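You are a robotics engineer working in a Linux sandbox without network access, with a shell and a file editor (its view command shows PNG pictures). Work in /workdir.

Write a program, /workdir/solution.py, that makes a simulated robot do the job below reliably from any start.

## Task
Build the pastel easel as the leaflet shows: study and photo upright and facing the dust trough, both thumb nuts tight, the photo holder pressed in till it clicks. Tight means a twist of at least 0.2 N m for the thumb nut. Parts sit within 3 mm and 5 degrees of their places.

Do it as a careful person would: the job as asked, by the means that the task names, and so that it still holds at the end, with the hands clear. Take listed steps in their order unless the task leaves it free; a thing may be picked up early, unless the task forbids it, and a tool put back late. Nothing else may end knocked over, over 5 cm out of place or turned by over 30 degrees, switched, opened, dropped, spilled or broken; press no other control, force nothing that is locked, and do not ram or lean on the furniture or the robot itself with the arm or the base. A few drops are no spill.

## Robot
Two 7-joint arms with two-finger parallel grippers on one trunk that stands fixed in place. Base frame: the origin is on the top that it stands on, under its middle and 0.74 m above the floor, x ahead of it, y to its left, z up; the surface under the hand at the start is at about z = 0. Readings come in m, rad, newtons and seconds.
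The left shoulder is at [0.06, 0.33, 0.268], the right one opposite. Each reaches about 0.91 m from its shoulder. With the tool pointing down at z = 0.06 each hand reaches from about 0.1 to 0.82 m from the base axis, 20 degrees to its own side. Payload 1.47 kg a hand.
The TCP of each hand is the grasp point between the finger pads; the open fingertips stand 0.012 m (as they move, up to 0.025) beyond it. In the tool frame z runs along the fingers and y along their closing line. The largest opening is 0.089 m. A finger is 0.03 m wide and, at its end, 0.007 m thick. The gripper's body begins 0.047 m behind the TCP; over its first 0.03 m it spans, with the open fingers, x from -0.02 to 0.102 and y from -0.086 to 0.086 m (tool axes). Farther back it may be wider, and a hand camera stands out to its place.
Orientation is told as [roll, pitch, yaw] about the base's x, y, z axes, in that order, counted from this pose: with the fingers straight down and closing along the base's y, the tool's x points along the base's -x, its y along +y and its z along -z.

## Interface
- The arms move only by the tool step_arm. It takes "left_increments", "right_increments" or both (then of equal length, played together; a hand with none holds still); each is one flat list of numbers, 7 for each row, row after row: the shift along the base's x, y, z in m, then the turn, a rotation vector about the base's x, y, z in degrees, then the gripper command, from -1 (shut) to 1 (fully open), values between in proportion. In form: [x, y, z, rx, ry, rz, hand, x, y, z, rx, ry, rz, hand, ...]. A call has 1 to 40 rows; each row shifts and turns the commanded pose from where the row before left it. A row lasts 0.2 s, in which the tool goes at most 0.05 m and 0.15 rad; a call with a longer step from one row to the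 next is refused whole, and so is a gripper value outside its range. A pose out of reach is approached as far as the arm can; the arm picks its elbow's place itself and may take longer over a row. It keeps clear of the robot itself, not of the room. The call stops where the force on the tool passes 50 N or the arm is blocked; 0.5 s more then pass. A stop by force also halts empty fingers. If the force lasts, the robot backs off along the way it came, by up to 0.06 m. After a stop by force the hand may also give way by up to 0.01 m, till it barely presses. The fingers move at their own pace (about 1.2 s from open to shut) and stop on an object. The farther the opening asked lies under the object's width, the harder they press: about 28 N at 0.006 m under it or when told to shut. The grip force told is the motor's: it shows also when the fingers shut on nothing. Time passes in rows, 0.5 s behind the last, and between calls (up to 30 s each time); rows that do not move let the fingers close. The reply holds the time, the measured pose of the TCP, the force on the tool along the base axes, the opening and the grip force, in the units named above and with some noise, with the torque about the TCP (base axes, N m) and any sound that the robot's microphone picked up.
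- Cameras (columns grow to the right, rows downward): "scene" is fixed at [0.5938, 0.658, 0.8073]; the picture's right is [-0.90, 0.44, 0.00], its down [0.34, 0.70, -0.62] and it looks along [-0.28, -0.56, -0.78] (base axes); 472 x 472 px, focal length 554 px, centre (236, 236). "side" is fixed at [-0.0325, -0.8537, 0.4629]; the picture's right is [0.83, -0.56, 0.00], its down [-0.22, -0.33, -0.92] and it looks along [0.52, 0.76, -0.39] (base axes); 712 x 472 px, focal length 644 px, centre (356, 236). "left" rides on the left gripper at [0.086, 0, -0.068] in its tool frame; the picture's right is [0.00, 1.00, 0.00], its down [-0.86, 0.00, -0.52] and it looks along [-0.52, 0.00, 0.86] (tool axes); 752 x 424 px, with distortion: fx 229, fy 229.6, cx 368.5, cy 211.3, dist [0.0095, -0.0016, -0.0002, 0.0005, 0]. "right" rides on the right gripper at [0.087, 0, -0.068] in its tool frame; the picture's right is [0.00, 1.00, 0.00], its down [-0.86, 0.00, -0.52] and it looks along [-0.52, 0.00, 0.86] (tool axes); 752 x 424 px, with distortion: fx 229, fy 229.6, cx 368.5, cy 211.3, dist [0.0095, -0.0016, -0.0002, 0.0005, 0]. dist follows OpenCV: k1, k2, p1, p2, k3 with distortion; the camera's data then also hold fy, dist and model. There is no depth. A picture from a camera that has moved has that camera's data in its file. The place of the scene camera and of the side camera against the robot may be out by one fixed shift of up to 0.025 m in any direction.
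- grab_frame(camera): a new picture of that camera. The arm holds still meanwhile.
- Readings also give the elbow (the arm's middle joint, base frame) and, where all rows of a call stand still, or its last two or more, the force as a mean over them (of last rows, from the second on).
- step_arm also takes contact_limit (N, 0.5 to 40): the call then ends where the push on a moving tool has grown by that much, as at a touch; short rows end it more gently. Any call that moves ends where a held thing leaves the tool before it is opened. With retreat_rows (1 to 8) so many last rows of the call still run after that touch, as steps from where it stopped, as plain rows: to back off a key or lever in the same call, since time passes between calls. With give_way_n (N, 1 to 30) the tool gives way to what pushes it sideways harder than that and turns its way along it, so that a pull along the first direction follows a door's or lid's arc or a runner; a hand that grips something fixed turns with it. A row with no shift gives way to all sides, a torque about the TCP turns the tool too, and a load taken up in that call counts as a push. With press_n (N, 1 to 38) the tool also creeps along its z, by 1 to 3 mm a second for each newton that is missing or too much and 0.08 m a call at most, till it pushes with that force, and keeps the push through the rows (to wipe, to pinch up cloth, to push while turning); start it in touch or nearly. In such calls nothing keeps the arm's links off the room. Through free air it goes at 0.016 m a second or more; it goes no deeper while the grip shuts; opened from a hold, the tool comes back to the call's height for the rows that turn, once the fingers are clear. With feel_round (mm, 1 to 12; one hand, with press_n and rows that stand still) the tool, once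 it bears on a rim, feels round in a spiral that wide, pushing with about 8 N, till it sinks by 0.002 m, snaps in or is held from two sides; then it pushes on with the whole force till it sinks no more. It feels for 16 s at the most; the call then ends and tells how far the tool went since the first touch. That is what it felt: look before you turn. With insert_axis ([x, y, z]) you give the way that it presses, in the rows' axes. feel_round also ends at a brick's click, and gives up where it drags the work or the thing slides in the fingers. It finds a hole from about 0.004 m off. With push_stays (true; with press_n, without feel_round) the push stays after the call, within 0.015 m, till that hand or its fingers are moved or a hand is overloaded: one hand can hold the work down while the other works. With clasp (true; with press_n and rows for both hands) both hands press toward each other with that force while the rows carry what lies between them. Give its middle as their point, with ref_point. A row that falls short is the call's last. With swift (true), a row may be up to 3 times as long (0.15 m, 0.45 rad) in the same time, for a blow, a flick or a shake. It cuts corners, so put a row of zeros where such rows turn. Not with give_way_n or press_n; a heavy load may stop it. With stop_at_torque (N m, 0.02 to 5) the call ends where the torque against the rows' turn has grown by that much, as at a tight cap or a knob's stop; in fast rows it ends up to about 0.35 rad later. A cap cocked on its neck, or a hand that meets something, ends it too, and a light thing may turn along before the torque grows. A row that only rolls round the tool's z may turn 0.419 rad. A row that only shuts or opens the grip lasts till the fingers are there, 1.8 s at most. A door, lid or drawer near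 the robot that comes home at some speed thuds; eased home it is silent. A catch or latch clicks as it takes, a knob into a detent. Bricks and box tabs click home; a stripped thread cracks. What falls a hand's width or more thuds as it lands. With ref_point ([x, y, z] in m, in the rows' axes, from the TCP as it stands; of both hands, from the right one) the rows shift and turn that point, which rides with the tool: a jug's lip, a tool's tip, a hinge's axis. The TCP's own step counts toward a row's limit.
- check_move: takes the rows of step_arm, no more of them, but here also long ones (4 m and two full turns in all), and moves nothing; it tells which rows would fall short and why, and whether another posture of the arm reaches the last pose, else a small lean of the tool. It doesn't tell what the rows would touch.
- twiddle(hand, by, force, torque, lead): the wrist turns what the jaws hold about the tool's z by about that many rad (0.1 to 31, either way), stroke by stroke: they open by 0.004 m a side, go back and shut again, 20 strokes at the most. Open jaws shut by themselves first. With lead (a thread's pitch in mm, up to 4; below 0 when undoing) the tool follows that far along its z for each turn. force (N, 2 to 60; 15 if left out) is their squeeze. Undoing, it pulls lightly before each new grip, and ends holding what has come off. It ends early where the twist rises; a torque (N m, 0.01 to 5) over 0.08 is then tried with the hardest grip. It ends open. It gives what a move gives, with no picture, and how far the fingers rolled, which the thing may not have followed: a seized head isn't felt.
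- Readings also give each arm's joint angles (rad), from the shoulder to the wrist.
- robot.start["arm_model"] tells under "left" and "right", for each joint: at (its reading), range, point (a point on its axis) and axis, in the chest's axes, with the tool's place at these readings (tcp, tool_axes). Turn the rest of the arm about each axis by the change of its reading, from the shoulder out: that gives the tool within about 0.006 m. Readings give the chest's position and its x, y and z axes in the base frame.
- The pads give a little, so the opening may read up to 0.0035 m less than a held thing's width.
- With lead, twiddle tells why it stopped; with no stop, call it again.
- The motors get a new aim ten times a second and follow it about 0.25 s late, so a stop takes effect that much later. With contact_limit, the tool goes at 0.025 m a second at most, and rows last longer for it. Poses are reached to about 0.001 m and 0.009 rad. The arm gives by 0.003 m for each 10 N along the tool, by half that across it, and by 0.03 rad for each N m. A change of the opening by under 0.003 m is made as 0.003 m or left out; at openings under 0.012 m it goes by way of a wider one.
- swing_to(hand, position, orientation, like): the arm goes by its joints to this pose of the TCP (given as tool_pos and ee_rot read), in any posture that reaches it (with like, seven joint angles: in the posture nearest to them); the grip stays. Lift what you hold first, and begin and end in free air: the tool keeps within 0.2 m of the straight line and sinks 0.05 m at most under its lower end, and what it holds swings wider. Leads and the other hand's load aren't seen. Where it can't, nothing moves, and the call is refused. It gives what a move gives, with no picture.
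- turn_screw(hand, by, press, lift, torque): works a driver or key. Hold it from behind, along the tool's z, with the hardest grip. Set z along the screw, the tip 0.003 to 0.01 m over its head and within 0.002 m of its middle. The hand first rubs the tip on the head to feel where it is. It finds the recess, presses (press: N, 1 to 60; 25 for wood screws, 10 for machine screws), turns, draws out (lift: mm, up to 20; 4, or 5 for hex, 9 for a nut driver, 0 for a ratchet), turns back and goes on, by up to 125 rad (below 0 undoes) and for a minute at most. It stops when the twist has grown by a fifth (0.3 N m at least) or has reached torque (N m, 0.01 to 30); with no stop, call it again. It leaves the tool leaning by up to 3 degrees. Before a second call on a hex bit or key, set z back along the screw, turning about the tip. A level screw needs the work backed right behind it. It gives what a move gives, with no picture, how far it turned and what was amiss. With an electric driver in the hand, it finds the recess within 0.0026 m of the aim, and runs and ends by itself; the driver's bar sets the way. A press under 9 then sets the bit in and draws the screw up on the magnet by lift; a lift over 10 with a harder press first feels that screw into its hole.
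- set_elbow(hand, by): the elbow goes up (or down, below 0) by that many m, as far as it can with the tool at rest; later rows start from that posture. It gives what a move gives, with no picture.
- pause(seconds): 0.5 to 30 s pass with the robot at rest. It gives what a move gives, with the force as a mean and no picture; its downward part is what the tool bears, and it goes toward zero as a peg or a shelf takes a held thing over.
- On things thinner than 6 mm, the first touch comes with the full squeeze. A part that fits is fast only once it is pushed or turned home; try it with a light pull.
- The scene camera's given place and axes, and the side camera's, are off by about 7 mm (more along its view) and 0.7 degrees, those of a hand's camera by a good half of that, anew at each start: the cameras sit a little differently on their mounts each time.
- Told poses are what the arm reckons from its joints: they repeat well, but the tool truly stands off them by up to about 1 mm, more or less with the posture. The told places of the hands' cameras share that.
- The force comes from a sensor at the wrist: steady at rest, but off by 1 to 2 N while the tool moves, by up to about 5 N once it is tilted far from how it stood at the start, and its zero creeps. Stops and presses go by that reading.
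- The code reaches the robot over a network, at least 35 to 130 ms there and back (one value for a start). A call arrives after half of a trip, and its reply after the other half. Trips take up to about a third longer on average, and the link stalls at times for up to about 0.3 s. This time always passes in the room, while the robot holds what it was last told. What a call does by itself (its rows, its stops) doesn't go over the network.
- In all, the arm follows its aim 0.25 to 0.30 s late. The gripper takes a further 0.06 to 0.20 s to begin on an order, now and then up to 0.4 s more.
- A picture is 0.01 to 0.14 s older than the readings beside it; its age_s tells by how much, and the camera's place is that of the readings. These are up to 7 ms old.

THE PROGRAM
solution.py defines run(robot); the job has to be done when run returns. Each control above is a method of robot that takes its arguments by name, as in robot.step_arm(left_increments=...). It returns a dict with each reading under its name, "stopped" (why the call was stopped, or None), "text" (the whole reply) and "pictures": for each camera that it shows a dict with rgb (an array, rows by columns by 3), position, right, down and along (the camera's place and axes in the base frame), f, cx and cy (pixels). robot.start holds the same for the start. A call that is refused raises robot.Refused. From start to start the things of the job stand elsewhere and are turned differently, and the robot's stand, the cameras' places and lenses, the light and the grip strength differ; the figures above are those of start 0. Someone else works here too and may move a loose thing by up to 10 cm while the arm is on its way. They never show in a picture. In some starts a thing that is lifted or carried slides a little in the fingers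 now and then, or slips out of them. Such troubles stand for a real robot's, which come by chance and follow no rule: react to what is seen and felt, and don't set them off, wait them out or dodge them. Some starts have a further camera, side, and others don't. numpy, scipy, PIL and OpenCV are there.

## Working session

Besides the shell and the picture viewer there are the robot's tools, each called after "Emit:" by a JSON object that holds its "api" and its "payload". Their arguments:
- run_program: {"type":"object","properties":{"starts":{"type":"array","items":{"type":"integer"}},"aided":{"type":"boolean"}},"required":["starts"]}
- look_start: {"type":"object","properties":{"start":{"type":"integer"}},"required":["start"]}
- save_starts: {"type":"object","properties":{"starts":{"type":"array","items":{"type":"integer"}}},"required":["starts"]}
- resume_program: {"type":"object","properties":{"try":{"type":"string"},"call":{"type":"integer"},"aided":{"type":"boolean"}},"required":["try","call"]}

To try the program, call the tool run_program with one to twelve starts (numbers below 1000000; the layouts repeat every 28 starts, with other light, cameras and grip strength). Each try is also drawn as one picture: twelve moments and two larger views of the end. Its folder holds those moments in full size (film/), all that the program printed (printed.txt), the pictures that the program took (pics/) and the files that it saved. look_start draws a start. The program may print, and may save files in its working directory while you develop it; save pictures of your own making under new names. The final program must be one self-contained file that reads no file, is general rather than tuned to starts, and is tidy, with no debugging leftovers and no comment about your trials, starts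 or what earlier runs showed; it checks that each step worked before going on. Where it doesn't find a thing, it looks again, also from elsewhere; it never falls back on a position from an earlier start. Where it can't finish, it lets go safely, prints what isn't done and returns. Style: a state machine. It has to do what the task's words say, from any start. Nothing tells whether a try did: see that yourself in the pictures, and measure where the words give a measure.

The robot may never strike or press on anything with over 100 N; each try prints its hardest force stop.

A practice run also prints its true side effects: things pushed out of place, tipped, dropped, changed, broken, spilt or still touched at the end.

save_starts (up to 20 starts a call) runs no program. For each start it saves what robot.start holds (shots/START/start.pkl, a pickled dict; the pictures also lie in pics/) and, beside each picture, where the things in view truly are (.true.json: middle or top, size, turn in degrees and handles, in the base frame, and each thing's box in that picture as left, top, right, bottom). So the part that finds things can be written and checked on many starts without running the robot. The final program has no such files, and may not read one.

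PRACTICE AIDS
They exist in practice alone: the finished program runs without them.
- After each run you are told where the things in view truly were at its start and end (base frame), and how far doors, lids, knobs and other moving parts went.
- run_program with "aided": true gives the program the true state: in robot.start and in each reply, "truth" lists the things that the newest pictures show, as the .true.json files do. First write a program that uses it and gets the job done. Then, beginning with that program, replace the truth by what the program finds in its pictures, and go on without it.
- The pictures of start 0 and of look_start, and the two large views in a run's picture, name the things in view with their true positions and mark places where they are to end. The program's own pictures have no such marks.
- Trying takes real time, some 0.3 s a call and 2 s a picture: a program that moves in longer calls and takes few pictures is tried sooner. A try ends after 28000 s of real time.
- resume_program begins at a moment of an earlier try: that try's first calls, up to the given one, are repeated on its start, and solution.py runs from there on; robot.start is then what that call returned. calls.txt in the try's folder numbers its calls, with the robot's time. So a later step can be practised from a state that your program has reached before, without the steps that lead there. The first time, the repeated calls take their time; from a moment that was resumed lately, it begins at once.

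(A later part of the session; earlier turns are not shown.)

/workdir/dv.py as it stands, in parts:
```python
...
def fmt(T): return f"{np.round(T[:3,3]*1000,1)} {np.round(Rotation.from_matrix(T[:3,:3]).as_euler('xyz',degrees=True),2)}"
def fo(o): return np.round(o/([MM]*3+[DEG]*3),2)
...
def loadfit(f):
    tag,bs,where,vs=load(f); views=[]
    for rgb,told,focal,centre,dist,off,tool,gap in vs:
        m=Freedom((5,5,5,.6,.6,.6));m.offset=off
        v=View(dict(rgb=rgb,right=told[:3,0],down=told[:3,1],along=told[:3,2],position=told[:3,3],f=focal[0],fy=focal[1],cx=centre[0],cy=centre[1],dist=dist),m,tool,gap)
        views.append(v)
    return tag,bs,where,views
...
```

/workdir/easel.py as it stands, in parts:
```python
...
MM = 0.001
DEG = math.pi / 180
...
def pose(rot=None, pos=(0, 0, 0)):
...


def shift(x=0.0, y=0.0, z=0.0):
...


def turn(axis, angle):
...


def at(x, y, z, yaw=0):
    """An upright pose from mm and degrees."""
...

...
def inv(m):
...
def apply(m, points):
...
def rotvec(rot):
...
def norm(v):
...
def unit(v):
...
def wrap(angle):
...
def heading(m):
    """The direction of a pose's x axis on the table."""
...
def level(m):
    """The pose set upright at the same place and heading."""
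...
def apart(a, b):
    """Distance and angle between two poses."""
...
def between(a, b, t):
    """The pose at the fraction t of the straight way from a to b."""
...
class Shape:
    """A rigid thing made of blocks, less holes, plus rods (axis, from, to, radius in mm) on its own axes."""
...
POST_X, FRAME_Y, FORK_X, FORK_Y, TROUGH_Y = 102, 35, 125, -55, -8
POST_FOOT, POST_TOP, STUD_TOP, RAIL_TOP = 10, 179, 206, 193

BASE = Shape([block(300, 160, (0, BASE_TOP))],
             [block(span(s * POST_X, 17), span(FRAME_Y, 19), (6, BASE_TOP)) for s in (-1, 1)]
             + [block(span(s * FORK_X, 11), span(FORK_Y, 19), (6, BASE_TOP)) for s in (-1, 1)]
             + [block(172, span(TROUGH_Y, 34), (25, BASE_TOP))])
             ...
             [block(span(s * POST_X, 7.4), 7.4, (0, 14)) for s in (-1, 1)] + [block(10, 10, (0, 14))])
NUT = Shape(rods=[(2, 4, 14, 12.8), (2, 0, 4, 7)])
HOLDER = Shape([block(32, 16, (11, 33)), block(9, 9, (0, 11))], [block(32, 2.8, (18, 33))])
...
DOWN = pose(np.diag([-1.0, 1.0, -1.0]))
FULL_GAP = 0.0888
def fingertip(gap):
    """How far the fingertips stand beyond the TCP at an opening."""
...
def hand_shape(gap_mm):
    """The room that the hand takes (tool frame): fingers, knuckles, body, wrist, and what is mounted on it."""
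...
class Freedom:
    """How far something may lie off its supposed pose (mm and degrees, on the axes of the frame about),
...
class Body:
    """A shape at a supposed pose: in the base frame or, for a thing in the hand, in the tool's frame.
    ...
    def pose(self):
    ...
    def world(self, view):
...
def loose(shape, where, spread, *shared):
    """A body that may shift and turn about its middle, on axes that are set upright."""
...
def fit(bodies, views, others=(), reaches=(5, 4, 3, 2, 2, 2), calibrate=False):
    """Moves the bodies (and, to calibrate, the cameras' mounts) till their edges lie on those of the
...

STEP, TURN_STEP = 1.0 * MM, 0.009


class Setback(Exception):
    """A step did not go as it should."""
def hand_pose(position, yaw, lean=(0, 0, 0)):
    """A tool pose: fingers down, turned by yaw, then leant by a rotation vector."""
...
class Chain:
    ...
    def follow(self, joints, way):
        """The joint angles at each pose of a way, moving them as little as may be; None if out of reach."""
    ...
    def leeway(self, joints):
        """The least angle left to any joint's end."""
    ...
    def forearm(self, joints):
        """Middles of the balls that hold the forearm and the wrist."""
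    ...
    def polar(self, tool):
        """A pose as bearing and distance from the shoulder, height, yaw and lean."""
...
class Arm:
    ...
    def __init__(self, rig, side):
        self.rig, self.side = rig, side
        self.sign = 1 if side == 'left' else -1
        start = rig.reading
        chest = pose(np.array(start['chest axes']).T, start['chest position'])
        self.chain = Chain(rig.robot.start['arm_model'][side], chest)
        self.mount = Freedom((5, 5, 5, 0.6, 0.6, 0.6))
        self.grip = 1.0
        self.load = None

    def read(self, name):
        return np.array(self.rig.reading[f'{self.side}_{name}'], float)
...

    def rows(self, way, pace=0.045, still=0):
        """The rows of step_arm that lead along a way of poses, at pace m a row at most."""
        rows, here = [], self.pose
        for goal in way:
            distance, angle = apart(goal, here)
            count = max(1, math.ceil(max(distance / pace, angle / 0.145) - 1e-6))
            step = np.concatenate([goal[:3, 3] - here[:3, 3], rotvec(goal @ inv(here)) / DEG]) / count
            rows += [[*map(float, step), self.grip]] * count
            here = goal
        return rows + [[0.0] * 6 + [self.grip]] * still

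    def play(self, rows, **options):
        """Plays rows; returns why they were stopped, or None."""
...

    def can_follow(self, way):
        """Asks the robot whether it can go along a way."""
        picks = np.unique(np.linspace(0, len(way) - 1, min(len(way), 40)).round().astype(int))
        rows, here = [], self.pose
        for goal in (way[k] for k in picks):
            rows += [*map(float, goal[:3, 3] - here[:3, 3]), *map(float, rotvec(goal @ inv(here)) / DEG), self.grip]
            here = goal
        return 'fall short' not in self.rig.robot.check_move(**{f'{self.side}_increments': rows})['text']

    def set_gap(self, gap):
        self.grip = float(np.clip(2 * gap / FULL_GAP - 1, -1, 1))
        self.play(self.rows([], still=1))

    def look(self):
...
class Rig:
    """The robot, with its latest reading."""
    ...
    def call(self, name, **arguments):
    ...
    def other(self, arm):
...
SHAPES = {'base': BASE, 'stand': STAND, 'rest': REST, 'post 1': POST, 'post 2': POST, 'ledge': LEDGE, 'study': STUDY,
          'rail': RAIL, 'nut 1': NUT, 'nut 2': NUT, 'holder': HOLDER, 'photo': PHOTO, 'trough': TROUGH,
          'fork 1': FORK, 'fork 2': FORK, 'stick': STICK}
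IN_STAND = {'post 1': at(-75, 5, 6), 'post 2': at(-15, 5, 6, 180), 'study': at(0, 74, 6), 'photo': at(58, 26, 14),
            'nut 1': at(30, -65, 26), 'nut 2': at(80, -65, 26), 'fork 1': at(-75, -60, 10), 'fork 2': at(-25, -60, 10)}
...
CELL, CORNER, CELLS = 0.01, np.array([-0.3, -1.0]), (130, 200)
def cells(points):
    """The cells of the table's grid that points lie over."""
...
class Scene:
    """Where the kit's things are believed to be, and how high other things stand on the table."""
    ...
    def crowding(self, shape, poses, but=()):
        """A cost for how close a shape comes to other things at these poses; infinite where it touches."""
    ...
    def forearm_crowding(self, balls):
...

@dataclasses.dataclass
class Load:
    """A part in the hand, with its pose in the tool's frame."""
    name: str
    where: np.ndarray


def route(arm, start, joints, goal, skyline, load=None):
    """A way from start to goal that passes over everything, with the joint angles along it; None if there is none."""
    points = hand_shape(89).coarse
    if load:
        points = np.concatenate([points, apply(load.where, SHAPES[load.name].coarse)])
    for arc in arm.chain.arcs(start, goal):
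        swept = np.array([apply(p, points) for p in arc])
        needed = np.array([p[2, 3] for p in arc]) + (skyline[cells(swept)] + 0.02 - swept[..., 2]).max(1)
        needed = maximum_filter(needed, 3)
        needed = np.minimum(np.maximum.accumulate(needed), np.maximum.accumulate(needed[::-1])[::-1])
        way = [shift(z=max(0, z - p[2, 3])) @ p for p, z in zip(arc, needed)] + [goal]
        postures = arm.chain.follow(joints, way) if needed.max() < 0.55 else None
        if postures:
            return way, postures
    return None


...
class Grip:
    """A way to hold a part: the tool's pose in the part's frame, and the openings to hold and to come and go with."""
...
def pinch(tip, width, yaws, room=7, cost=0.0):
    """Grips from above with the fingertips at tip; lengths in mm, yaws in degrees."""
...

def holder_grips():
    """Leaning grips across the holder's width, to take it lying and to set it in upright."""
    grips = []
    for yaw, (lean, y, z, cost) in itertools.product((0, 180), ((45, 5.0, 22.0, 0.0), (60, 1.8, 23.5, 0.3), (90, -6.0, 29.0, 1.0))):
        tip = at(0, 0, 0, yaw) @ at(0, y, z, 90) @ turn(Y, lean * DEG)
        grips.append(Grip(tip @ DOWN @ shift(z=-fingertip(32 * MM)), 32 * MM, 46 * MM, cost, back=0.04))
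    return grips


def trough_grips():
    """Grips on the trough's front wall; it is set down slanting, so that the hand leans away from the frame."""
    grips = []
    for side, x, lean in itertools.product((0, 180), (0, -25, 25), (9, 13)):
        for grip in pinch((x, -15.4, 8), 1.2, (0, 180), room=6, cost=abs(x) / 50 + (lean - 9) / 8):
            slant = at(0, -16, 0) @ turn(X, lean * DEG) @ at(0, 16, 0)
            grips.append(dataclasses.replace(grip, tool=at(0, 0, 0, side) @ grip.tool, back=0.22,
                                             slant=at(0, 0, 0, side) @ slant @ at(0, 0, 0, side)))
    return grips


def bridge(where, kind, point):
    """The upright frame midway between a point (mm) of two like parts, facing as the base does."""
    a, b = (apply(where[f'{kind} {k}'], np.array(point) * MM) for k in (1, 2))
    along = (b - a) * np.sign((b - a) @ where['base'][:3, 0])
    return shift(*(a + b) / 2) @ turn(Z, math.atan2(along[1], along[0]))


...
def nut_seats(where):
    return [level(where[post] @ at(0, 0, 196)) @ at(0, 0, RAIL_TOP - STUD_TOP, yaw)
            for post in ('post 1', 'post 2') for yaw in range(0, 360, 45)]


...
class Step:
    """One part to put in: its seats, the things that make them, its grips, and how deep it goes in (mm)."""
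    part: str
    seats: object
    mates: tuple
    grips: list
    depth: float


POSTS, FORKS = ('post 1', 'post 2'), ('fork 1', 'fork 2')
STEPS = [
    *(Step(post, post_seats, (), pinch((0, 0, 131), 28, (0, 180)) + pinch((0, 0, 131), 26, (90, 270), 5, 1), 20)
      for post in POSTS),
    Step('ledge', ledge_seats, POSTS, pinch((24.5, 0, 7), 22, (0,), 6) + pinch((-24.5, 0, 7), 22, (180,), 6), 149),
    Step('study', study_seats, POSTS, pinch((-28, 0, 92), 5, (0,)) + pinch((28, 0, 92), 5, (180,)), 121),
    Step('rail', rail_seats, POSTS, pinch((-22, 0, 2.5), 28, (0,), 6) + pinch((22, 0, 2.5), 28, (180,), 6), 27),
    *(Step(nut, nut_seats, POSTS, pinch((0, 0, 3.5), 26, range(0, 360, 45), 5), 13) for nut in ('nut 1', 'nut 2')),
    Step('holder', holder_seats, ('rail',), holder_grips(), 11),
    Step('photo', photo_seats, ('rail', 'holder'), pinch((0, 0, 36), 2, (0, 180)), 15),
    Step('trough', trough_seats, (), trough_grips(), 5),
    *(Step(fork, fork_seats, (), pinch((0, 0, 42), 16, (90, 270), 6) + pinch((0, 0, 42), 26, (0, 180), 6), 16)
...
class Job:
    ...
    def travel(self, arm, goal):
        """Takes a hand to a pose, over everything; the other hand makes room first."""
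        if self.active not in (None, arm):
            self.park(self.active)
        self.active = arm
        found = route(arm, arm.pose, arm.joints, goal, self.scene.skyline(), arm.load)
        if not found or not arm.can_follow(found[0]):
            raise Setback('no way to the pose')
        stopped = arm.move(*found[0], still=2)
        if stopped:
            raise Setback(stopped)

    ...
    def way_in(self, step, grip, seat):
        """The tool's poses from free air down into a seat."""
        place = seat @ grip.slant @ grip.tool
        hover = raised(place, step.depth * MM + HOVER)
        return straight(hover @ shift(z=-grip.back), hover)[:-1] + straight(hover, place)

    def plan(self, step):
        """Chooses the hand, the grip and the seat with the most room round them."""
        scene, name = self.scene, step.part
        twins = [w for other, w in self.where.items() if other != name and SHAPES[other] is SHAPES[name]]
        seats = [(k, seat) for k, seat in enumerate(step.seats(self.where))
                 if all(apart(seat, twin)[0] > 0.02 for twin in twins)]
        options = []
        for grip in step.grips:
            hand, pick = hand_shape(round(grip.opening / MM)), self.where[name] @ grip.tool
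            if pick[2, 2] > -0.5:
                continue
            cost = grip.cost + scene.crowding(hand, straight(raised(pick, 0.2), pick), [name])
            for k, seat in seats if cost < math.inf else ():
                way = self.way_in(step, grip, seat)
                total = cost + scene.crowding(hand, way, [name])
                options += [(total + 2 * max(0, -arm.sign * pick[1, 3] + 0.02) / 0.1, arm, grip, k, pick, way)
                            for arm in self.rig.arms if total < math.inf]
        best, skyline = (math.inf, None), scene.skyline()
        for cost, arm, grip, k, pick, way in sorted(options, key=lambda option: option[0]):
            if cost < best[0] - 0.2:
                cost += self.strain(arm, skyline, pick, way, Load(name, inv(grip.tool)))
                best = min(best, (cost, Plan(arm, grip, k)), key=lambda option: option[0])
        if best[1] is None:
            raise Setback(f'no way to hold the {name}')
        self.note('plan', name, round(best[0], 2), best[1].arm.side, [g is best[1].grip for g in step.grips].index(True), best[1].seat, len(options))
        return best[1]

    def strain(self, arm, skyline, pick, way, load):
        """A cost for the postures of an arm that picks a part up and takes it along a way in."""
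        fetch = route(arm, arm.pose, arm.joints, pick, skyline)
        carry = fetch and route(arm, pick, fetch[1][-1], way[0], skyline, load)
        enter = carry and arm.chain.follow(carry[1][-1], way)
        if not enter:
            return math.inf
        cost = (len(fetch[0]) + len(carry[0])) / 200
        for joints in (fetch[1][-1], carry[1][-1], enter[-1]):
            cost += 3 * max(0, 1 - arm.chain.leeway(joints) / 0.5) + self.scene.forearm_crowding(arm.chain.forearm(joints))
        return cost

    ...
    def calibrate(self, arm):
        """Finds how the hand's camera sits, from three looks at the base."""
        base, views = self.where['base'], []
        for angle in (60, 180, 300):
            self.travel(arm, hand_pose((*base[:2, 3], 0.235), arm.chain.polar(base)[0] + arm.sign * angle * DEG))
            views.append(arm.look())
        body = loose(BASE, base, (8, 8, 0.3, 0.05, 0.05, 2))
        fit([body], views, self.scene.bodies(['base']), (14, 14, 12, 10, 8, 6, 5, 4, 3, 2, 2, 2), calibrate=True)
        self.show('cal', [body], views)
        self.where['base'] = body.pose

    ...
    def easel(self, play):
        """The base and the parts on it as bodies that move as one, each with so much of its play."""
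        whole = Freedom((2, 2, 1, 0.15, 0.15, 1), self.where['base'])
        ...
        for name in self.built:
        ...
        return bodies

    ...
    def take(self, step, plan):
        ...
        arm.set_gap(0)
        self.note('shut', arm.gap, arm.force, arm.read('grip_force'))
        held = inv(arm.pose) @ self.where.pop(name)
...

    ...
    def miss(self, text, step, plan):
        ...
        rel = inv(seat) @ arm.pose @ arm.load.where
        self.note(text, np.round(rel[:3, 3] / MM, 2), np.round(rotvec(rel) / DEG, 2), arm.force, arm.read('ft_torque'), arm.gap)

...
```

```bash
cd /workdir && python3 - <<'E'
import re
p='src/b_parts.py';s=open(p).read()
s=s.replace("NUT = Shape(rods=[(2, 4, 14, 12.8), (2, 0, 4, 7)])","NUT = Shape(rods=[(2, 4.4, 14, 12.85), (2, 0, 4.4, 7)])")
open(p,'w').write(s)

p='src/e_arm.py';s=open(p).read()
s=s.replace("STEP, TURN_STEP = 1.0 * MM, 0.009\n\n\n","")
s=s.replace("""        self.grip = 1.0
        self.load = None
""","""        self.grip = 1.0
        self.load = None
        self.aim = self.pose
""")
a=s.index("    def rows(self, way");b=s.index("    def can_follow")
s=s[:a]+'''    def rows(self, way, pace, still):
        """The rows of step_arm that lead along a way of poses, at pace m a row at most."""
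        rows, here = [], self.aim
        for goal in way:
            distance, angle = apart(goal, here)
            count = max(1, math.ceil(max(distance / pace, angle / 0.145) - 1e-6))
            step = np.concatenate([goal[:3, 3] - here[:3, 3], rotvec(goal @ inv(here)) / DEG]) / count
            rows += [[*map(float, step), self.grip]] * count
            here = goal
        return rows + [[0.0] * 6 + [self.grip]] * still

    def move(self, *way, pace=0.045, still=1, **options):
        """Goes along a way; returns why it was stopped, or None. The rows count from the commanded pose,
        which the readings scatter about, so it is kept as the aim."""
        rows, start, aim, stopped = self.rows(way, pace, still), self.aim, (self.aim, *way)[-1], None
        for k in range(0, len(rows), 40):
            flat = [x for row in rows[k:k + 40] for x in row]
            stopped = self.rig.call('step_arm', **{f'{self.side}_increments': flat}, **options)['stopped']
            if stopped:
                line = unit(aim[:3, 3] - start[:3, 3])
                aim = pose(aim[:3, :3], start[:3, 3] + line * ((self.pose[:3, 3] - start[:3, 3]) @ line))
                break
        distance, angle = apart(aim, self.pose)
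        self.aim = between(aim, self.pose, 0 if stopped else 0.15) if distance < 2 * MM and angle < 0.02 else self.pose
        if self.load and self.grip == -1 and self.gap < self.load.width - max(1.2 * MM, 0.2 * self.load.width):
            raise Setback(f'the {self.load.name} has left the fingers')
        return stopped

    def go(self, *way, **options):
        """A move that has to get through."""
        stopped = self.move(*way, **options)
        if stopped:
            raise Setback(stopped)

'''+s[b:]
s=s.replace("rows, here = [], self.pose\n        for goal in (way[k]","rows, here = [], self.aim\n        for goal in (way[k]")
s=s.replace("self.play(self.rows([], still=1))","self.move()")
open(p,'w').write(s)

p='src/f_scene.py';s=open(p).read()
s=s.replace('''    """A part in the hand, with its pose in the tool's frame."""
    name: str
    where: np.ndarray
''','''    """A part in the hand, with its pose in the tool's frame and the opening that holds it."""
    name: str
    where: np.ndarray
    width: float = 0.0


def clear_heights(poses, points, skyline):
    """For each pose of the tool: the height at which points that ride with it pass over everything."""
    swept = np.array([apply(p, points) for p in poses])
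    return np.array([p[2, 3] for p in poses]) + (skyline[cells(swept)] + 0.02 - swept[..., 2]).max(1)
''')
s=s.replace('''        swept = np.array([apply(p, points) for p in arc])
        needed = np.array([p[2, 3] for p in arc]) + (skyline[cells(swept)] + 0.02 - swept[..., 2]).max(1)
        needed = maximum_filter(needed, 3)
''','''        needed = maximum_filter(clear_heights(arc, points, skyline), 3)
''')
open(p,'w').write(s)

p='src/g_steps.py';s=open(p).read()
a=s.index("def holder_grips");b=s.index("def bridge")
s=s[:a]+'''def holder_grips():
    """Leaning grips across the holder's width, to take it lying and to set it in upright."""
    grips = []
    for side, (lean, y, z, cost) in itertools.product((0, 180), ((45, 5, 22, 0), (60, 1.8, 23.5, 0.3), (90, -6, 29, 1))):
        tip = at(0, 0, 0, side) @ at(0, y, z, 90) @ turn(Y, lean * DEG)
        for yaw in (0, 180) if lean == 90 else (0,):
            tool = tip @ at(0, 0, 0, yaw) @ DOWN @ shift(z=-fingertip(32 * MM))
            grips.append(Grip(tool, 32 * MM, 46 * MM, cost, back=0.04))
    return grips


def trough_grips():
    """Grips on the trough's front wall; it is set down slanting, so that the hand leans away from the frame."""
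    grips = []
    for side, x, lean in itertools.product((0, 180), (0, -25, 25), (11, 15)):
        for grip in pinch((x, -15.4, 8), 1.2, (0, 180), room=6, cost=abs(x) / 50 + (lean - 11) / 8):
            slant = at(0, -14, 0) @ turn(X, lean * DEG) @ at(0, 16, 0)
            grips.append(dataclasses.replace(grip, tool=at(0, 0, 0, side) @ grip.tool, back=0.22,
                                             slant=at(0, 0, 0, side) @ slant @ at(0, 0, 0, side)))
    return grips


'''+s[b:]
s=s.replace("at(0, 0, RAIL_TOP - STUD_TOP, yaw)","at(0, 0, RAIL_TOP + NUT_TRAVEL - STUD_TOP, yaw)")
s=s.replace("range(0, 360, 45), 5), 13) for nut","range(0, 360, 45), 5), 6) for nut")
open(p,'w').write(s)
p='src/b_parts.py';s=open(p).read()
s=s.replace("POST_FOOT, POST_TOP, STUD_TOP, RAIL_TOP = 10, 179, 206, 193","POST_FOOT, POST_TOP, STUD_TOP, RAIL_TOP, NUT_TRAVEL = 10, 179, 206, 193, 7")
open(p,'w').write(s)
E
cat > src/h_job.py <<'E'


# ---------------------------------------------------------------- the job

HOVER = 0.012
FEELS = [(0.0, 0.0)] + [(r * math.sin(a), r * math.cos(a)) for r, n in ((1.3, 6), (2.6, 10))
                        for a in np.arange(n) * 2 * math.pi / n]


def raised(where, height):
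    return shift(z=height) @ where


def straight(a, b, step=0.025):
    count = 1 + int(apart(a, b)[0] / step)
    return [between(a, b, k / count) for k in range(count + 1)]


@dataclasses.dataclass
class Plan:
    arm: Arm
    grip: Grip
    seat: int


State = enum.Enum('State', 'SURVEY PLAN APPROACH SEARCH GRASP AIM INSERT TIGHTEN PRESS SETTLE RELEASE CHECK '
                           'RECOVER FINISH END')


class Job:
    def __init__(self, robot):
        self.rig = Rig(robot)
        self.scene = Scene(self.rig)
        self.where = self.scene.where
        self.active = None
        self.built = []
        self.steps = list(STEPS)
        self.choice = None

    def note(self, *a):
        pass

    def show(self, *a, **k):
        pass

    def run(self, state=State.SURVEY):
        while state is not State.END:
            self.enter(state)
            try:
                state = getattr(self, state.name.lower())()
            except (Setback, self.rig.robot.Refused) as setback:
                self.note('SETBACK', state.name, setback)
                state = State.RECOVER

    def enter(self, state):
        pass

    @property
    def step(self):
        return self.steps[0]

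    @property
    def arm(self):
        return self.choice.arm

    @property
    def seat(self):
        return self.step.seats(self.where)[self.choice.seat]

    # ---- getting about

    def travel(self, arm, *goals):
        """Takes a hand over everything to the nearest of some poses; the other hand makes room first."""
        if self.active not in (None, arm):
            self.park(self.active)
        self.active = arm
        skyline = self.scene.skyline()
        routes = [route(arm, arm.aim, arm.joints, goal, skyline, arm.load) for goal in goals]
        for way, _ in sorted(filter(None, routes), key=lambda r: len(r[0]) - 30 * min(0.4, arm.chain.leeway(r[1][-1]))):
            if arm.can_follow(way):
                return arm.go(*way, still=2)
        raise Setback('no way to the pose')

    def park(self, arm):
        self.active = None
        self.travel(arm, *(hand_pose((0.25, 0.62 * arm.sign, 0.36), arm.sign * yaw * DEG) for yaw in (200, 290)))
        self.active = None

    def aloft(self, tool):
        """A pose of the open hand, raised as far as it takes to stand over everything."""
        return raised(tool, max(0, clear_heights([tool], hand_shape(89).coarse, self.scene.skyline())[0] - tool[2, 3]))

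    # ---- planning

    def way_in(self, grip, seat):
        """The tool's poses from free air down into a seat."""
        place = seat @ grip.slant @ grip.tool
        hover = raised(place, self.step.depth * MM + HOVER)
        return straight(hover @ shift(z=-grip.back), hover)[:-1] + straight(hover, place)

    def plan(self):
        """Chooses the hand, the grip and the seat with the most room round them."""
        scene, step, name = self.scene, self.step, self.step.part
        twins = [w for other, w in self.where.items() if other != name and SHAPES[other] is SHAPES[name]]
        seats = [(k, seat) for k, seat in enumerate(step.seats(self.where))
                 if all(apart(seat, twin)[0] > 0.02 for twin in twins)]
        options = []
        for grip in step.grips:
            hand, pick = hand_shape(round(grip.opening / MM)), self.where[name] @ grip.tool
            if pick[2, 2] > -0.5:
                continue
            cost = grip.cost + scene.crowding(hand, straight(raised(pick, 0.2), pick), [name])
            for k, seat in seats if cost < math.inf else ():
                way = self.way_in(grip, seat)
                total = cost + scene.crowding(hand, way, [name])
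                options += [(total + 2 * max(0, -arm.sign * pick[1, 3] + 0.02) / 0.1, arm, grip, k, pick, way)
                            for arm in self.rig.arms if total < math.inf]
        best, skyline = (math.inf, None), scene.skyline()
        for cost, arm, grip, k, pick, way in sorted(options, key=lambda option: option[0]):
            if cost < best[0] - 0.2:
                cost += self.strain(arm, skyline, pick, way, Load(name, inv(grip.tool)))
                best = min(best, (cost, Plan(arm, grip, k)), key=lambda option: option[0])
        if best[1] is None:
            raise Setback(f'no way to hold the {name}')
        self.note('plan', name, round(best[0], 2), best[1].arm.side, [g is best[1].grip for g in step.grips].index(True), best[1].seat, len(options))
        self.choice = best[1]
        return State.APPROACH

    def strain(self, arm, skyline, pick, way, load):
        """A cost for the postures of an arm that picks a part up and takes it along a way in."""
        fetch = route(arm, arm.aim, arm.joints, pick, skyline)
        carry = fetch and route(arm, pick, fetch[1][-1], way[0], skyline, load)
        enter = carry and arm.chain.follow(carry[1][-1], way)
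        if not enter:
            return math.inf
        cost = (len(fetch[0]) + len(carry[0])) / 200
        for joints in (fetch[1][-1], carry[1][-1], enter[-1]):
            cost += 3 * max(0, 1 - arm.chain.leeway(joints) / 0.5) + self.scene.forearm_crowding(arm.chain.forearm(joints))
        return cost

    # ---- looking

    def calibrate(self, arm):
        """Finds how the hand's camera sits, from three looks at the base."""
        base, views = self.where['base'], []
        for angle in (60, 180, 300):
            self.travel(arm, hand_pose((*base[:2, 3], 0.235), arm.chain.polar(base)[0] + arm.sign * angle * DEG))
            views.append(arm.look())
        body = loose(BASE, base, (8, 8, 0.3, 0.05, 0.05, 2))
        fit([body], views, self.scene.bodies(['base']), (14, 14, 12, 10, 8, 6, 5, 4, 3, 2, 2, 2), calibrate=True)
        self.show('cal', [body], views)
        self.where['base'] = body.pose

    def refine(self, bodies, views, others=(), reaches=(5, 4, 3, 3, 2, 2)):
        """Fits named bodies to pictures, and believes the result."""
        fit(list(bodies.values()), views, self.scene.bodies(bodies) + list(others), reaches)
        self.show(' '.join(bodies), list(bodies.values()), views)
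        self.where.update((name, body.pose) for name, body in bodies.items())
        return bodies

    def easel(self, play):
        """The base and the parts on it as bodies that move as one, each with so much of its play."""
        whole = Freedom((2, 2, 1, 0.15, 0.15, 1), self.where['base'])
        bodies = {'base': Body(BASE, self.where['base'], whole)}
        for name in self.built:
            where = self.where[name]
            spread = (0.4, 0.4, 0.2, 0.6, 0.6, 2) if name in POSTS else (1, 1, 0.5, 0.5, 0.5, 0.7)
            bodies[name] = Body(SHAPES[name], where, Freedom(np.array(spread) * play, where), whole)
        return bodies

    def inspect(self, arm):
        """Looks at the easel from above, across its frame."""
        frame = self.where['base'] @ at(0, FRAME_Y, 320)
        arm.grip = 1.0
        self.travel(arm, *(self.aloft(frame @ at(0, 0, 0, yaw) @ DOWN) for yaw in (90, 270)))
        return self.refine(self.easel(1.0), [arm.look()])

    def held(self, view):
        """Finds how the part lies in the hand: about as it was taken, unless it has clearly slid."""
        load = self.arm.load
        shape, fingers = SHAPES[load.name], shift(z=fingertip(load.width) / 2)
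        firm = Body(shape, load.where, Freedom((0.8, 0.3, 0.4, 0.2, 0.25, 0.2), fingers), held=True)
        slid = Body(shape, load.where, Freedom((5, 0.3, 5, 0.2, 5, 0.2), fingers), held=True)
        fit([firm], [view], reaches=(3, 3, 2, 2))
        fit([slid], [view], reaches=(12, 10, 8, 6, 5, 4, 3, 2, 2))
        self.show(f'{load.name} {load.name}', [firm, slid], [view])
        return slid if slid.support > firm.support + 0.12 else firm

    # ---- the states

    def approach(self):
        """Looks at the part from two sides, the second time from right over the grip."""
        arm, name = self.arm, self.step.part
        shape, pick = SHAPES[name], self.where[name] @ self.choice.grip.tool
        x, y, _ = apply(self.where[name], shape.middle)
        yaw = arm.chain.polar(pick)[3]
        arm.grip = 1.0
        self.travel(arm, *(self.aloft(hand_pose((x, y, pick[2, 3] + 0.09), yaw + s * 90 * DEG)) for s in (-1, 1)))
        views = [arm.look()]
        self.travel(arm, self.aloft(raised(pick, 0.05)))
        views.append(arm.look())
        body = loose(shape, self.where[name], (3, 3, 0.5, 1.5, 1.5, 3))
        self.refine({name: body}, views, reaches=(7, 5, 4, 3, 2, 2))
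        return State.GRASP if body.support > 0.3 else State.SEARCH

    def grasp(self):
        arm, grip, name = self.arm, self.choice.grip, self.step.part
        pick = self.where[name] @ grip.tool
        arm.set_gap(grip.opening)
        arm.go(raised(pick, arm.aim[2, 3] - pick[2, 3]), still=0)
        arm.go(pick, pace=0.005, contact_limit=6)
        arm.set_gap(0)
        self.note('shut', arm.gap, arm.force, arm.read('grip_force'))
        if not grip.width - 3.5 * MM < arm.gap < grip.width + 2 * MM or arm.gap < 0.4 * grip.width:
            raise Setback(f'the {name} is not between the fingers')
        seen, ideal = inv(arm.pose) @ self.where.pop(name), inv(grip.tool)
        middle = apply(inv(seen), Z * fingertip(grip.width) / 2)
        slip = apply(seen, middle) - apply(ideal, middle)
        arm.load = Load(name, shift(slip[0], 0, slip[2]) @ ideal, arm.gap)
        self.note('lift', arm.move(raised(arm.aim, 0.03), pace=0.005, contact_limit=12), arm.gap, arm.force)
        return State.AIM

    def aim(self):
        """Brings the part over its seat, and measures the one against the other."""
        arm, step, grip = self.arm, self.step, self.choice.grip
        self.travel(arm, self.way_in(grip, self.seat)[0])
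        taken = arm.load.where
        for height in (0.03, 0.008):
            arm.go(raised(self.seat @ grip.slant, step.depth * MM + height) @ inv(arm.load.where), pace=0.02, still=2)
            view = arm.look()
            arm.load.where = taken
            part = self.held(view)
            arm.load.where = part.pose
            self.refine(self.easel(0.25), [view], [part])
        return State.INSERT

    def lower(self, line, height, pace, limit):
        """Lowers the tool to a height over a pose, or till it touches; returns the height reached."""
        stopped = self.arm.move(raised(line, height), pace=pace, contact_limit=limit, still=0)
        self.miss('touch' if stopped else 'free')
        return self.arm.pose[2, 3] - line[2, 3]

    def insert(self):
        """Feels for the way in, then lowers the part to its seat, yielding to what pushes it sideways."""
        arm, depth, seat = self.arm, self.step.depth * MM, self.seat
        entered = depth - min(4.5 * MM, 0.6 * depth)
        for dx, dy in FEELS:
            line = seat @ at(dx, dy, 0) @ self.choice.grip.slant @ inv(arm.load.where)
            arm.go(raised(line, depth + 3 * MM), pace=0.01, still=2)
            free = arm.force
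            self.miss(f'aim {dx:.1f} {dy:.1f}')
            height = self.lower(line, entered - 2.5 * MM, MM, 2)
            if height < entered:
                break
            arm.go(raised(line, depth + 3 * MM), pace=0.005, still=0)
        else:
            raise Setback(f'the {self.step.part} does not go in')
        jams = 0
        while jams < 6:
            goal = max(height - 0.04, 5 * MM) if height > 7 * MM else -4 * MM
            height = self.lower(line, goal, *((4 * MM, 5) if goal > 0 else (MM, 3)))
            if goal < 0 and height < 2.5 * MM + self.step.proud * MM:
                return self.step.then
            if height > goal + 1.5 * MM:
                jams += 1
                push = unit((arm.force - free) * [1, 1, 0]) * 0.8 * MM
                height += 3 * MM
            else:
                arm.move(still=2)
                push = np.clip((arm.force - free) * [1, 1, 0] / 6.7, -1, 1) * MM
            self.note('    push', push / MM)
            line = shift(*push) @ line
            arm.go(raised(line, height), still=0)
        raise Setback(f'the {self.step.part} jams')

    def miss(self, text):
        arm = self.arm
        rel = inv(self.seat @ self.choice.grip.slant) @ arm.pose @ arm.load.where
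        self.note('  ', text, np.round(rel[:3, 3] / MM, 1), np.round(rotvec(rel) / DEG, 1), arm.force, arm.read('ft_torque'), arm.gap)

    def let_go(self):
        self.arm.set_gap(self.choice.grip.opening)
        self.arm.load = None
        self.where[self.step.part] = self.seat
        self.built.append(self.step.part)

    def withdraw(self):
        way = self.way_in(self.choice.grip, self.seat)
        self.arm.go(raised(self.arm.aim, 0.01), way[0], pace=0.02, still=0)

    def release(self):
        self.let_go()
        self.withdraw()
        return State.CHECK

    def tighten(self):
        """Runs the nut down its stud till the twist reaches the torque."""
        arm, name = self.arm, self.step.part
        centre = apply(arm.pose @ arm.load.where, NUT.middle)
        self.let_go()
        arm.go(shift(*(centre - arm.pose[:3, 3]) * [1, 1, 0]) @ arm.aim)
        for _ in range(5):
            reply = self.rig.call('twiddle', hand=arm.side, by=31, force=15, torque=0.3, lead=1.0)
            arm.aim = arm.pose
            self.note('twiddle', [t for t in reply['text'].split('\n') if not t.startswith(('left_', 'right_', 'chest'))], arm.pose[:3, 3] - centre)
            if reply['stopped']:
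                break
        arm.grip = 2 * arm.gap / FULL_GAP - 1
        self.where[name] = raised(self.where[name], -NUT_TRAVEL * MM)
        arm.go(raised(arm.aim, 0.04), pace=0.02, still=0)
        return State.CHECK

    def press(self):
        """Presses the holder home with the shut fingers."""
        arm = self.arm
        self.let_go()
        self.withdraw()
        self.inspect(arm)
        tops = [level(self.where['holder'] @ at(0, 0, 33)) @ at(0, 0, 0, yaw) @ DOWN @ shift(z=-fingertip(0)) for yaw in (0, 180)]
        self.travel(arm, *(raised(top, 0.03) for top in tops))
        top = min(tops, key=lambda top: apart(top, arm.aim)[1])
        arm.set_gap(0)
        arm.go(raised(top, 0.008), pace=0.01, still=0)
        for limit in (3, 38):
            stopped = arm.move(raised(top, -0.02), pace=MM, contact_limit=limit, still=0)
            self.note('press', stopped, arm.pose[2, 3] - top[2, 3], arm.force, [t for t in self.rig.reading['text'].split('\n') if not t.startswith(('left_', 'right_', 'chest'))])
        arm.go(raised(top, 0.03), pace=0.01, still=0)
        return State.CHECK

    def settle(self):
        """Draws the slanting trough against the front of its recess, so that it falls in flat."""
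        arm = self.arm
        arm.go(raised(arm.aim, 1.5 * MM))
        self.miss('settle')
        stopped = arm.move(shift(*self.where['base'][:3, 1] * -5 * MM) @ arm.aim, pace=MM, contact_limit=2, still=0)
        self.miss(f'settled {bool(stopped)}')
        return State.RELEASE

    def check(self):
        body = self.inspect(self.arm)[self.step.part]
        rel = inv(self.seat) @ body.pose
        self.note('CHECK', self.step.part, round(body.support, 2), np.round(rel[:3, 3] / MM, 1), np.round(rotvec(rel) / DEG, 1))
        self.steps.pop(0)
        return State.PLAN if self.steps else State.FINISH

    def recover(self):
        return State.END

    def finish(self):
        if self.active:
            self.park(self.active)
        return State.END
E
python3 - <<'E'
p='/workdir/src/g_steps.py';s=open(p).read()
s=s.replace('''    grips: list
    depth: float
''','''    grips: list
    depth: float
    then: State = State.RELEASE
    proud: float = 0
''')
s=s.replace("range(0, 360, 45), 5), 6) for nut","range(0, 360, 45), 5), 6, State.TIGHTEN)\n      for nut")
s=s.replace("holder_grips(), 11)","holder_grips(), 11, State.PRESS, 4)").replace("trough_grips(), 5)","trough_grips(), 5, State.SETTLE)")
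st='''State = enum.Enum('State', 'SURVEY PLAN APPROACH SEARCH GRASP AIM INSERT TIGHTEN PRESS SETTLE RELEASE CHECK '
                           'RECOVER FINISH END')


'''
s=s.replace("@dataclasses.dataclass\nclass Grip",st+"@dataclasses.dataclass\nclass Grip")
open(p,'w').write(s)
p='/workdir/src/h_job.py';s=open(p).read().replace(st,'');open(p,'w').write(s)
E
cat > dev.py <<'E'
"""dev helpers: truth -> poses, logging"""
import sys,os,time,pickle,traceback
sys.path.insert(0,'/workdir')
from easel import *
import easel
from dv import draw,fmt,fo,sheet
TN={'easel base':'base','grooved post':'post','hand rest fork':'fork','mounted sunset study':'study','ledge rail':'ledge','top rail':'rail','small photo card':'photo','dust trough':'trough','red hand rest stick':'stick','thumb nut':'nut','photo holder':'holder','grey batten rest':'rest','grey parts stand':'stand'}
def truth_where(truth,stand=True):
    out={}
    for t in truth:
        n=TN.get(t['name'])
        if n is None: continue
        if n in('post','fork','nut'): n+=' 2' if n+' 1' in out else ' 1'
        sh=SHAPES[n];c=np.array(t['centre'])
        T=shift(*c)@turn(Z,t['yaw']*DEG)
        if n=='holder' and t['tilt']>60: T=T@turn(X,90*DEG)
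        if n in('stand','rest'): T[2,3]=0;out[n]=T
        else: out[n]=T@shift(*-sh.middle)
    if 'stand' in out and stand:
        for n,T in IN_STAND.items(): out[n]=out['stand']@T
    return out
def truth_all(start):
    import json,glob
    seen={}
    for f in glob.glob(f'/workdir/shots/{start%28}/pics/*.true.json'):
        for t in json.load(open(f))['things']: seen[(t['name'],tuple(t['centre']))]=t
    return list(seen.values())
def fill(where):
    if 'stand' not in where:
        where['stand']=level(where['study'])@inv(IN_STAND['study']); where['stand'][2,3]=0
        for n,T in IN_STAND.items(): where[n]=where['stand']@T
    return where
def truth_clutter(truth):
    c=np.zeros(CELLS)
    for t in truth:
        if t['name'] in TN: continue
        sx,sy,sz=t['size'];g=np.stack(np.meshgrid(np.arange(-sx/2,sx/2+.004,.004),np.arange(-sy/2,sy/2+.004,.004),[0]),-1).reshape(-1,3)
        P=apply(shift(*t['centre'])@turn(Z,t['yaw']*DEG),g);h=np.full(len(P),t['foot_top_z'][1])
        if 'leaflet' in t['name']:
            s=np.sign(turn(Z,t['yaw']*DEG)[:2,1]@np.array(t['centre'][:2])); h=h*np.clip((s*g[:,1]+sy/2)/0.09,0,1)
        np.maximum.at(c,cells(P),h)
    return c

np.set_printoptions(precision=3,suppress=True,linewidth=160)
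class DevJob(Job):
    n=0;truth=None;calls=0;aided=False
    def __init__(self,robot):
        Job.__init__(self,robot)
        self.truth=robot.start.get('truth')
        for name in ('step_arm','grab_frame','check_move','twiddle','pause','swing_to','set_elbow'):
            if hasattr(robot,name): setattr(robot,name,self.spy(name,getattr(robot,name)))
    def spy(self,name,f):
        def g(**k):
            self.calls+=1
            r=f(**k)
            if name=='grab_frame': self.truth=r.get('truth')
            heard=[t for t in r['text'].split('\n') if 'heard' in t]
            if heard: self.note('   HEARD',heard)
            if r.get('stopped') and 'as much as was asked' not in r['stopped']: self.note('   STOPPED',r['stopped'])
            return r
        return g
    def note(self,*a):
        with open('log.txt','a') as f: print(f"[{self.rig.reading['time_s']:.0f}]",*a,file=f)
    def err(self,name,b,view):
        c=[t for t in self.truth or [] if TN.get(t['name'])==name.split()[0]]
        if not c: return ''
        w=b.world(view);m=apply(w,b.shape.middle);t=min(c,key=lambda t:norm(m-t['centre']))
        R=level(view.tool@DOWN@turn(Z,math.pi))[:3,:3] if view.tool is not None else np.eye(3)
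        return f"err {np.round((m-t['centre'])@R/MM,1)} yaw {wrap(2*(heading(w)-t['yaw']*DEG))/2/DEG:.1f} tilt {math.acos(min(1,w[2,2]))/DEG:.1f}/{t['tilt']}"
    def show(self,tag,bodies,views):
        self.n+=1
        import re
        names=re.findall(r'[a-z]+(?: \d)?',tag) if tag!='cal' else ['base']
        self.note(f'  fit {self.n}',*[f'\n      {"*" if b.held else " "}{nm:7s} sup {b.support:.2f} n {b.count:3.0f} off {np.round(fo(b.freedoms[0].offset),1)} {self.err(nm,b,views[-1])}' for nm,b in zip(names,bodies)])
        os.makedirs('fits',exist_ok=True)
        pickle.dump((names,[(b.prior,b.pose,b.held) for b in bodies],dict(self.where),[(v.rgb.astype(np.uint8),v.told,v.focal,v.centre,v.dist,v.mount.offset,v.tool,v.gap) for v in views],self.truth),open(f'fits/{self.n:03d}.pkl','wb'))
    def enter(self,state):
        self.note('==',state.name,self.steps[0].part if self.steps else '','call',self.calls)
        os.makedirs('states',exist_ok=True)
        c=self.choice
        d=dict(state=state.name,steps=[s.part for s in self.steps],choice=c and (c.arm.side,c.grip,c.seat),built=self.built,where=self.where,active=self.active and self.active.side,clutter=self.scene.clutter,
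               arms={a.side:(a.chain,a.mount,a.grip,a.load,a.aim) for a in self.rig.arms},calls=self.calls,n=self.n,time=self.rig.reading['time_s'])
        pickle.dump(d,open(f'states/{self.calls:04d}_{state.name}.pkl','wb'))
    def restore(self,f):
        d=pickle.load(open(f,'rb'))
        self.where.update(d['where']);self.built=d['built'];self.active=d['active'] and getattr(self.rig,d['active']);self.scene.clutter=d['clutter']
        self.steps=[s for s in STEPS if s.part in d['steps']];self.calls=d['calls'];self.n=d['n']
        if d['choice']: self.choice=Plan(getattr(self.rig,d['choice'][0]),*d['choice'][1:])
        for a in self.rig.arms: a.chain,a.mount,a.grip,a.load,a.aim=d['arms'][a.side]
        return State[d['state']]
class AidedJob(DevJob):
    def survey(self):
        truth=truth_all(int(os.getcwd().split('start')[-1]))
        self.where.update(fill(truth_where(truth)));self.scene.clutter=truth_clutter(truth)
        self.active=self.rig.left
        self.calibrate(self.rig.right);self.calibrate(self.rig.left)
        return State.PLAN
    searches=0
    def search(self):
        self.searches+=1
        if self.searches>4: return State.END
        n=self.step.part;w=truth_where(self.truth,False)
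        c=[v for k,v in w.items() if k.split()[0]==n.split()[0]]
        self.where[n]=min(c,key=lambda v:apart(v,self.where[n])[0])
        self.note('searched',fmt(self.where[n]))
        return State.PLAN
E
sed -i 's/tag,bs,where,vs=load(f); views=\[\]/tag,bs,where,vs=load(f)[:4]; views=[]/' dv.py
python3 build.py
cat > plantest.py <<'E'
import sys,time
from dev import *
class Fake:
    class Refused(Exception): pass
    def __init__(s,n): s.start=pickle.load(open(f'/workdir/shots/{n}/start.pkl','rb'))
class J(Job):
    def note(s,*a): s.out.append(f'{a[1]}:{a[2]}{a[3][0]}{a[4]}')
def parked(job,arm):
    r=route(arm,arm.aim,arm.joints,hand_pose((0.25,0.62*arm.sign,0.36),arm.sign*200*DEG),job.scene.skyline())
    arm.aim=r[0][-1];job.rig.reading[arm.side+'_joint angles']=r[1][-1]
for n in map(int,sys.argv[1:]):
    job=J(Fake(n));job.out=[];t=truth_all(n);t0=time.time()
    job.where.update(fill(truth_where(t)));job.scene.clutter=truth_clutter(t)
    for a in job.rig.arms: parked(job,a)
    while job.steps:
        try: job.plan();seat=job.seat
        except Setback as e:
            job.out.append('!!'+job.step.part); job.choice=Plan(None,None,0 if '2' not in job.step.part else -1);seat=job.seat
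        job.where[job.step.part]=seat;job.steps.pop(0)
    print(n,' '.join(job.out),f'{time.time()-t0:.0f}s',flush=True)
E
(python3 plantest.py $(seq 0 13) > tmp/p1.txt 2>&1 &) ; python3 plantest.py $(seq 14 27) > tmp/p2.txt 2>&1; sleep 20; cat tmp/p1.txt tmp/p2.txt
```

```text
0 post 1:0.14l0 post 2:0.18l0 ledge:6.89l0 study:0.16l0 rail:2.3r0 nut 1:2.78l0 nut 2:2.42l1 !!holder photo:0.16l0 !!trough fork 1:2.28l0 fork 2:3.4l3 stick:3.67r0 7s
1 post 1:0.16l0 post 2:0.25l1 ledge:7.21l0 study:0.16l1 rail:2.05r0 nut 1:2.59l4 nut 2:2.35l2 holder:3.93l3 photo:0.14l1 !!trough fork 1:1.75l0 fork 2:1.77l0 !!stick 7s
2 post 1:1.29l0 post 2:3.89l1 ledge:5.17l0 study:0.96l1 rail:3.84l1 nut 1:8.86r7 !!nut 2 holder:1.93l3 photo:2.16l1 !!trough fork 1:3.75l0 !!fork 2 !!stick 10s
3 post 1:0.14l0 post 2:1.94l1 ledge:4.86l0 study:0.17l1 rail:4.11l0 nut 1:2.02l4 nut 2:2.31l2 holder:3.87l3 photo:0.16l1 !!trough fork 1:0.67l1 fork 2:2.18l3 stick:6.41l0 6s
4 post 1:0.15l0 post 2:0.2l0 ledge:8.84l1 study:0.14l0 rail:4.06l1 nut 1:3.02l4 nut 2:3.78l3 holder:6.05l3 photo:1.37l1 !!trough fork 1:0.98l3 fork 2:4.41l0 stick:6.71l0 7s
5 post 1:0.15l0 post 2:1.22l2 !!ledge study:0.22l1 !!rail nut 1:2.87l0 nut 2:2.46l1 holder:4.71r3 photo:0.22l1 !!trough fork 1:2.59l1 fork 2:2.25l0 stick:4.25r0 7s
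6 post 1:1.81l0 post 2:2.5l1 ledge:1.82r0 study:0.83l1 rail:0.97r0 nut 1:6.72r0 nut 2:3.74l0 holder:2.63l3 photo:1.79l1 !!trough fork 1:14.56r1 !!fork 2 !!stick 8s
7 post 1:0.12l0 post 2:0.18l0 ledge:6.61l1 study:0.15l0 rail:7.29l0 nut 1:2.47l4 nut 2:2.12l2 !!holder photo:0.14l0 !!trough fork 1:1.86l0 fork 2:2.87l0 !!stick 7s
8 post 1:0.55l0 post 2:1.09l0 ledge:6.55l1 study:0.48l1 !!rail nut 1:4.79l3 !!nut 2 holder:6.04l3 photo:1.82l1 !!trough fork 1:2.92l1 fork 2:3.92l2 !!stick 9s
9 post 1:0.21l1 post 2:0.18l0 ledge:8.4l0 study:0.18l0 rail:2.39r0 nut 1:2.67l0 nut 2:2.18l1 holder:4.49l3 photo:0.18l0 !!trough fork 1:2.66l0 fork 2:2.06l1 !!stick 7s
10 post 1:0.58l0 post 2:2.12l0 ledge:6.77l1 study:0.16l1 rail:1.56r0 nut 1:3.92l4 nut 2:3.76l2 holder:1.97l3 photo:1.31l1 !!trough fork 1:2.55l0 !!fork 2 !!stick 7s
11 post 1:0.16l0 post 2:0.17l1 ledge:6.81l1 study:0.18l1 rail:6.74l0 nut 1:1.38l4 nut 2:1.05l0 holder:8.48l2 photo:0.18l1 !!trough fork 1:2.05l0 fork 2:1.11l0 !!stick 5s
12 post 1:0.16l0 post 2:0.16l0 ledge:5.89l0 study:0.16l0 rail:3.16r0 nut 1:2.23l4 nut 2:1.8l0 holder:4.83l3 photo:0.16l0 !!trough fork 1:1.95l0 fork 2:1.6l0 stick:2.94r0 7s
13 post 1:0.18l0 post 2:0.75l1 ledge:4.36l1 study:0.13l0 rail:4.13l0 nut 1:4.56l3 nut 2:4.04l2 !!holder photo:1.56l0 !!trough fork 1:3.45l0 fork 2:3.57l0 stick:9.11l0 7s
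14 post 1:0.12l0 post 2:0.19l0 ledge:6.81l1 study:0.14l0 rail:6.27r0 nut 1:2.78l0 nut 2:2.74l1 !!holder photo:0.14l0 !!trough fork 1:1.94l1 fork 2:3.33l1 !!stick 7s
15 post 1:0.13l0 post 2:0.2l0 ledge:6.0l1 study:0.16l0 rail:3.2l1 nut 1:2.48l4 nut 2:2.33l2 !!holder photo:0.14l0 !!trough fork 1:1.7l1 fork 2:2.17l0 !!stick 7s
16 post 1:0.72l1 post 2:2.45l1 ledge:5.03l0 study:0.78l1 rail:6.04l1 nut 1:8.59r0 nut 2:8.06r3 !!holder photo:1.84l1 !!trough fork 1:3.0l0 fork 2:2.84l0 !!stick 10s
17 post 1:0.64l1 post 2:2.28l1 ledge:4.7l1 study:0.49l1 rail:4.42l0 nut 1:8.08r0 !!nut 2 holder:4.81l3 photo:1.68l1 !!trough fork 1:2.74l0 fork 2:3.67l3 !!stick 9s
18 post 1:2.96l0 post 2:1.32l2 ledge:4.42l0 study:0.19l0 rail:5.13l0 nut 1:3.41l4 nut 2:4.02l2 !!holder photo:0.85l0 !!trough fork 1:2.16l1 fork 2:5.73l0 stick:7.92l1 6s
19 post 1:0.17l0 post 2:0.19l0 ledge:6.22l1 study:0.16l0 rail:6.34l0 nut 1:3.36l4 nut 2:3.48l1 holder:6.06l3 photo:0.81l0 !!trough fork 1:1.99l1 fork 2:4.76l1 stick:5.12r0 6s
20 post 1:0.18l0 post 2:0.2l0 ledge:7.0l0 study:0.19l0 rail:2.91r0 nut 1:2.14l0 nut 2:1.62l0 holder:5.25l2 photo:0.18l0 !!trough fork 1:2.41l1 fork 2:1.78l0 stick:2.57r0 7s
21 post 1:0.12l0 post 2:0.18l0 ledge:6.02l0 study:0.14l0 rail:6.18l1 nut 1:2.38l0 nut 2:2.0l2 !!holder photo:0.14l0 !!trough fork 1:1.76l0 fork 2:3.6l2 !!stick 7s
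22 post 1:0.15l1 post 2:0.66l0 ledge:4.15l0 study:0.14l0 rail:3.67l1 nut 1:3.25l4 nut 2:2.74l1 holder:1.98l3 photo:0.61l1 !!trough fork 1:2.71l3 fork 2:7.02l0 stick:9.34l0 7s
23 post 1:0.17l0 post 2:0.36l0 ledge:6.17l0 study:0.2l0 rail:6.2l1 nut 1:3.31l4 nut 2:3.11l2 holder:13.44l3 photo:0.66l1 !!trough fork 1:2.24l0 fork 2:2.93l3 stick:8.38r0 7s
24 post 1:0.45l1 post 2:0.9l0 ledge:4.63l1 study:0.14l0 rail:4.28l0 nut 1:3.9l4 nut 2:3.7l2 !!holder photo:1.29l1 !!trough fork 1:2.87l0 fork 2:7.03l0 stick:0.78r0 6s
25 post 1:1.54l1 post 2:2.43l1 ledge:5.21l1 study:0.59l1 rail:4.19l0 nut 1:7.35r0 nut 2:3.61l0 !!holder photo:1.58l1 !!trough !!fork 1 fork 2:14.02r1 stick:6.8l0 8s
26 post 1:0.16l0 post 2:3.2l1 ledge:2.23l0 study:0.16l0 rail:2.08l0 nut 1:1.82l0 nut 2:2.42l7 !!holder photo:0.14l0 !!trough fork 1:0.71l0 fork 2:7.28l3 stick:5.93l0 5s
27 post 1:1.62l0 post 2:1.41l1 ledge:4.67r1 study:0.58l1 rail:2.56r0 nut 1:3.95l0 nut 2:3.27l0 holder:8.38l3 photo:1.48l0 !!trough fork 1:13.02r1 fork 2:3.79l0 !!stick 7s
```

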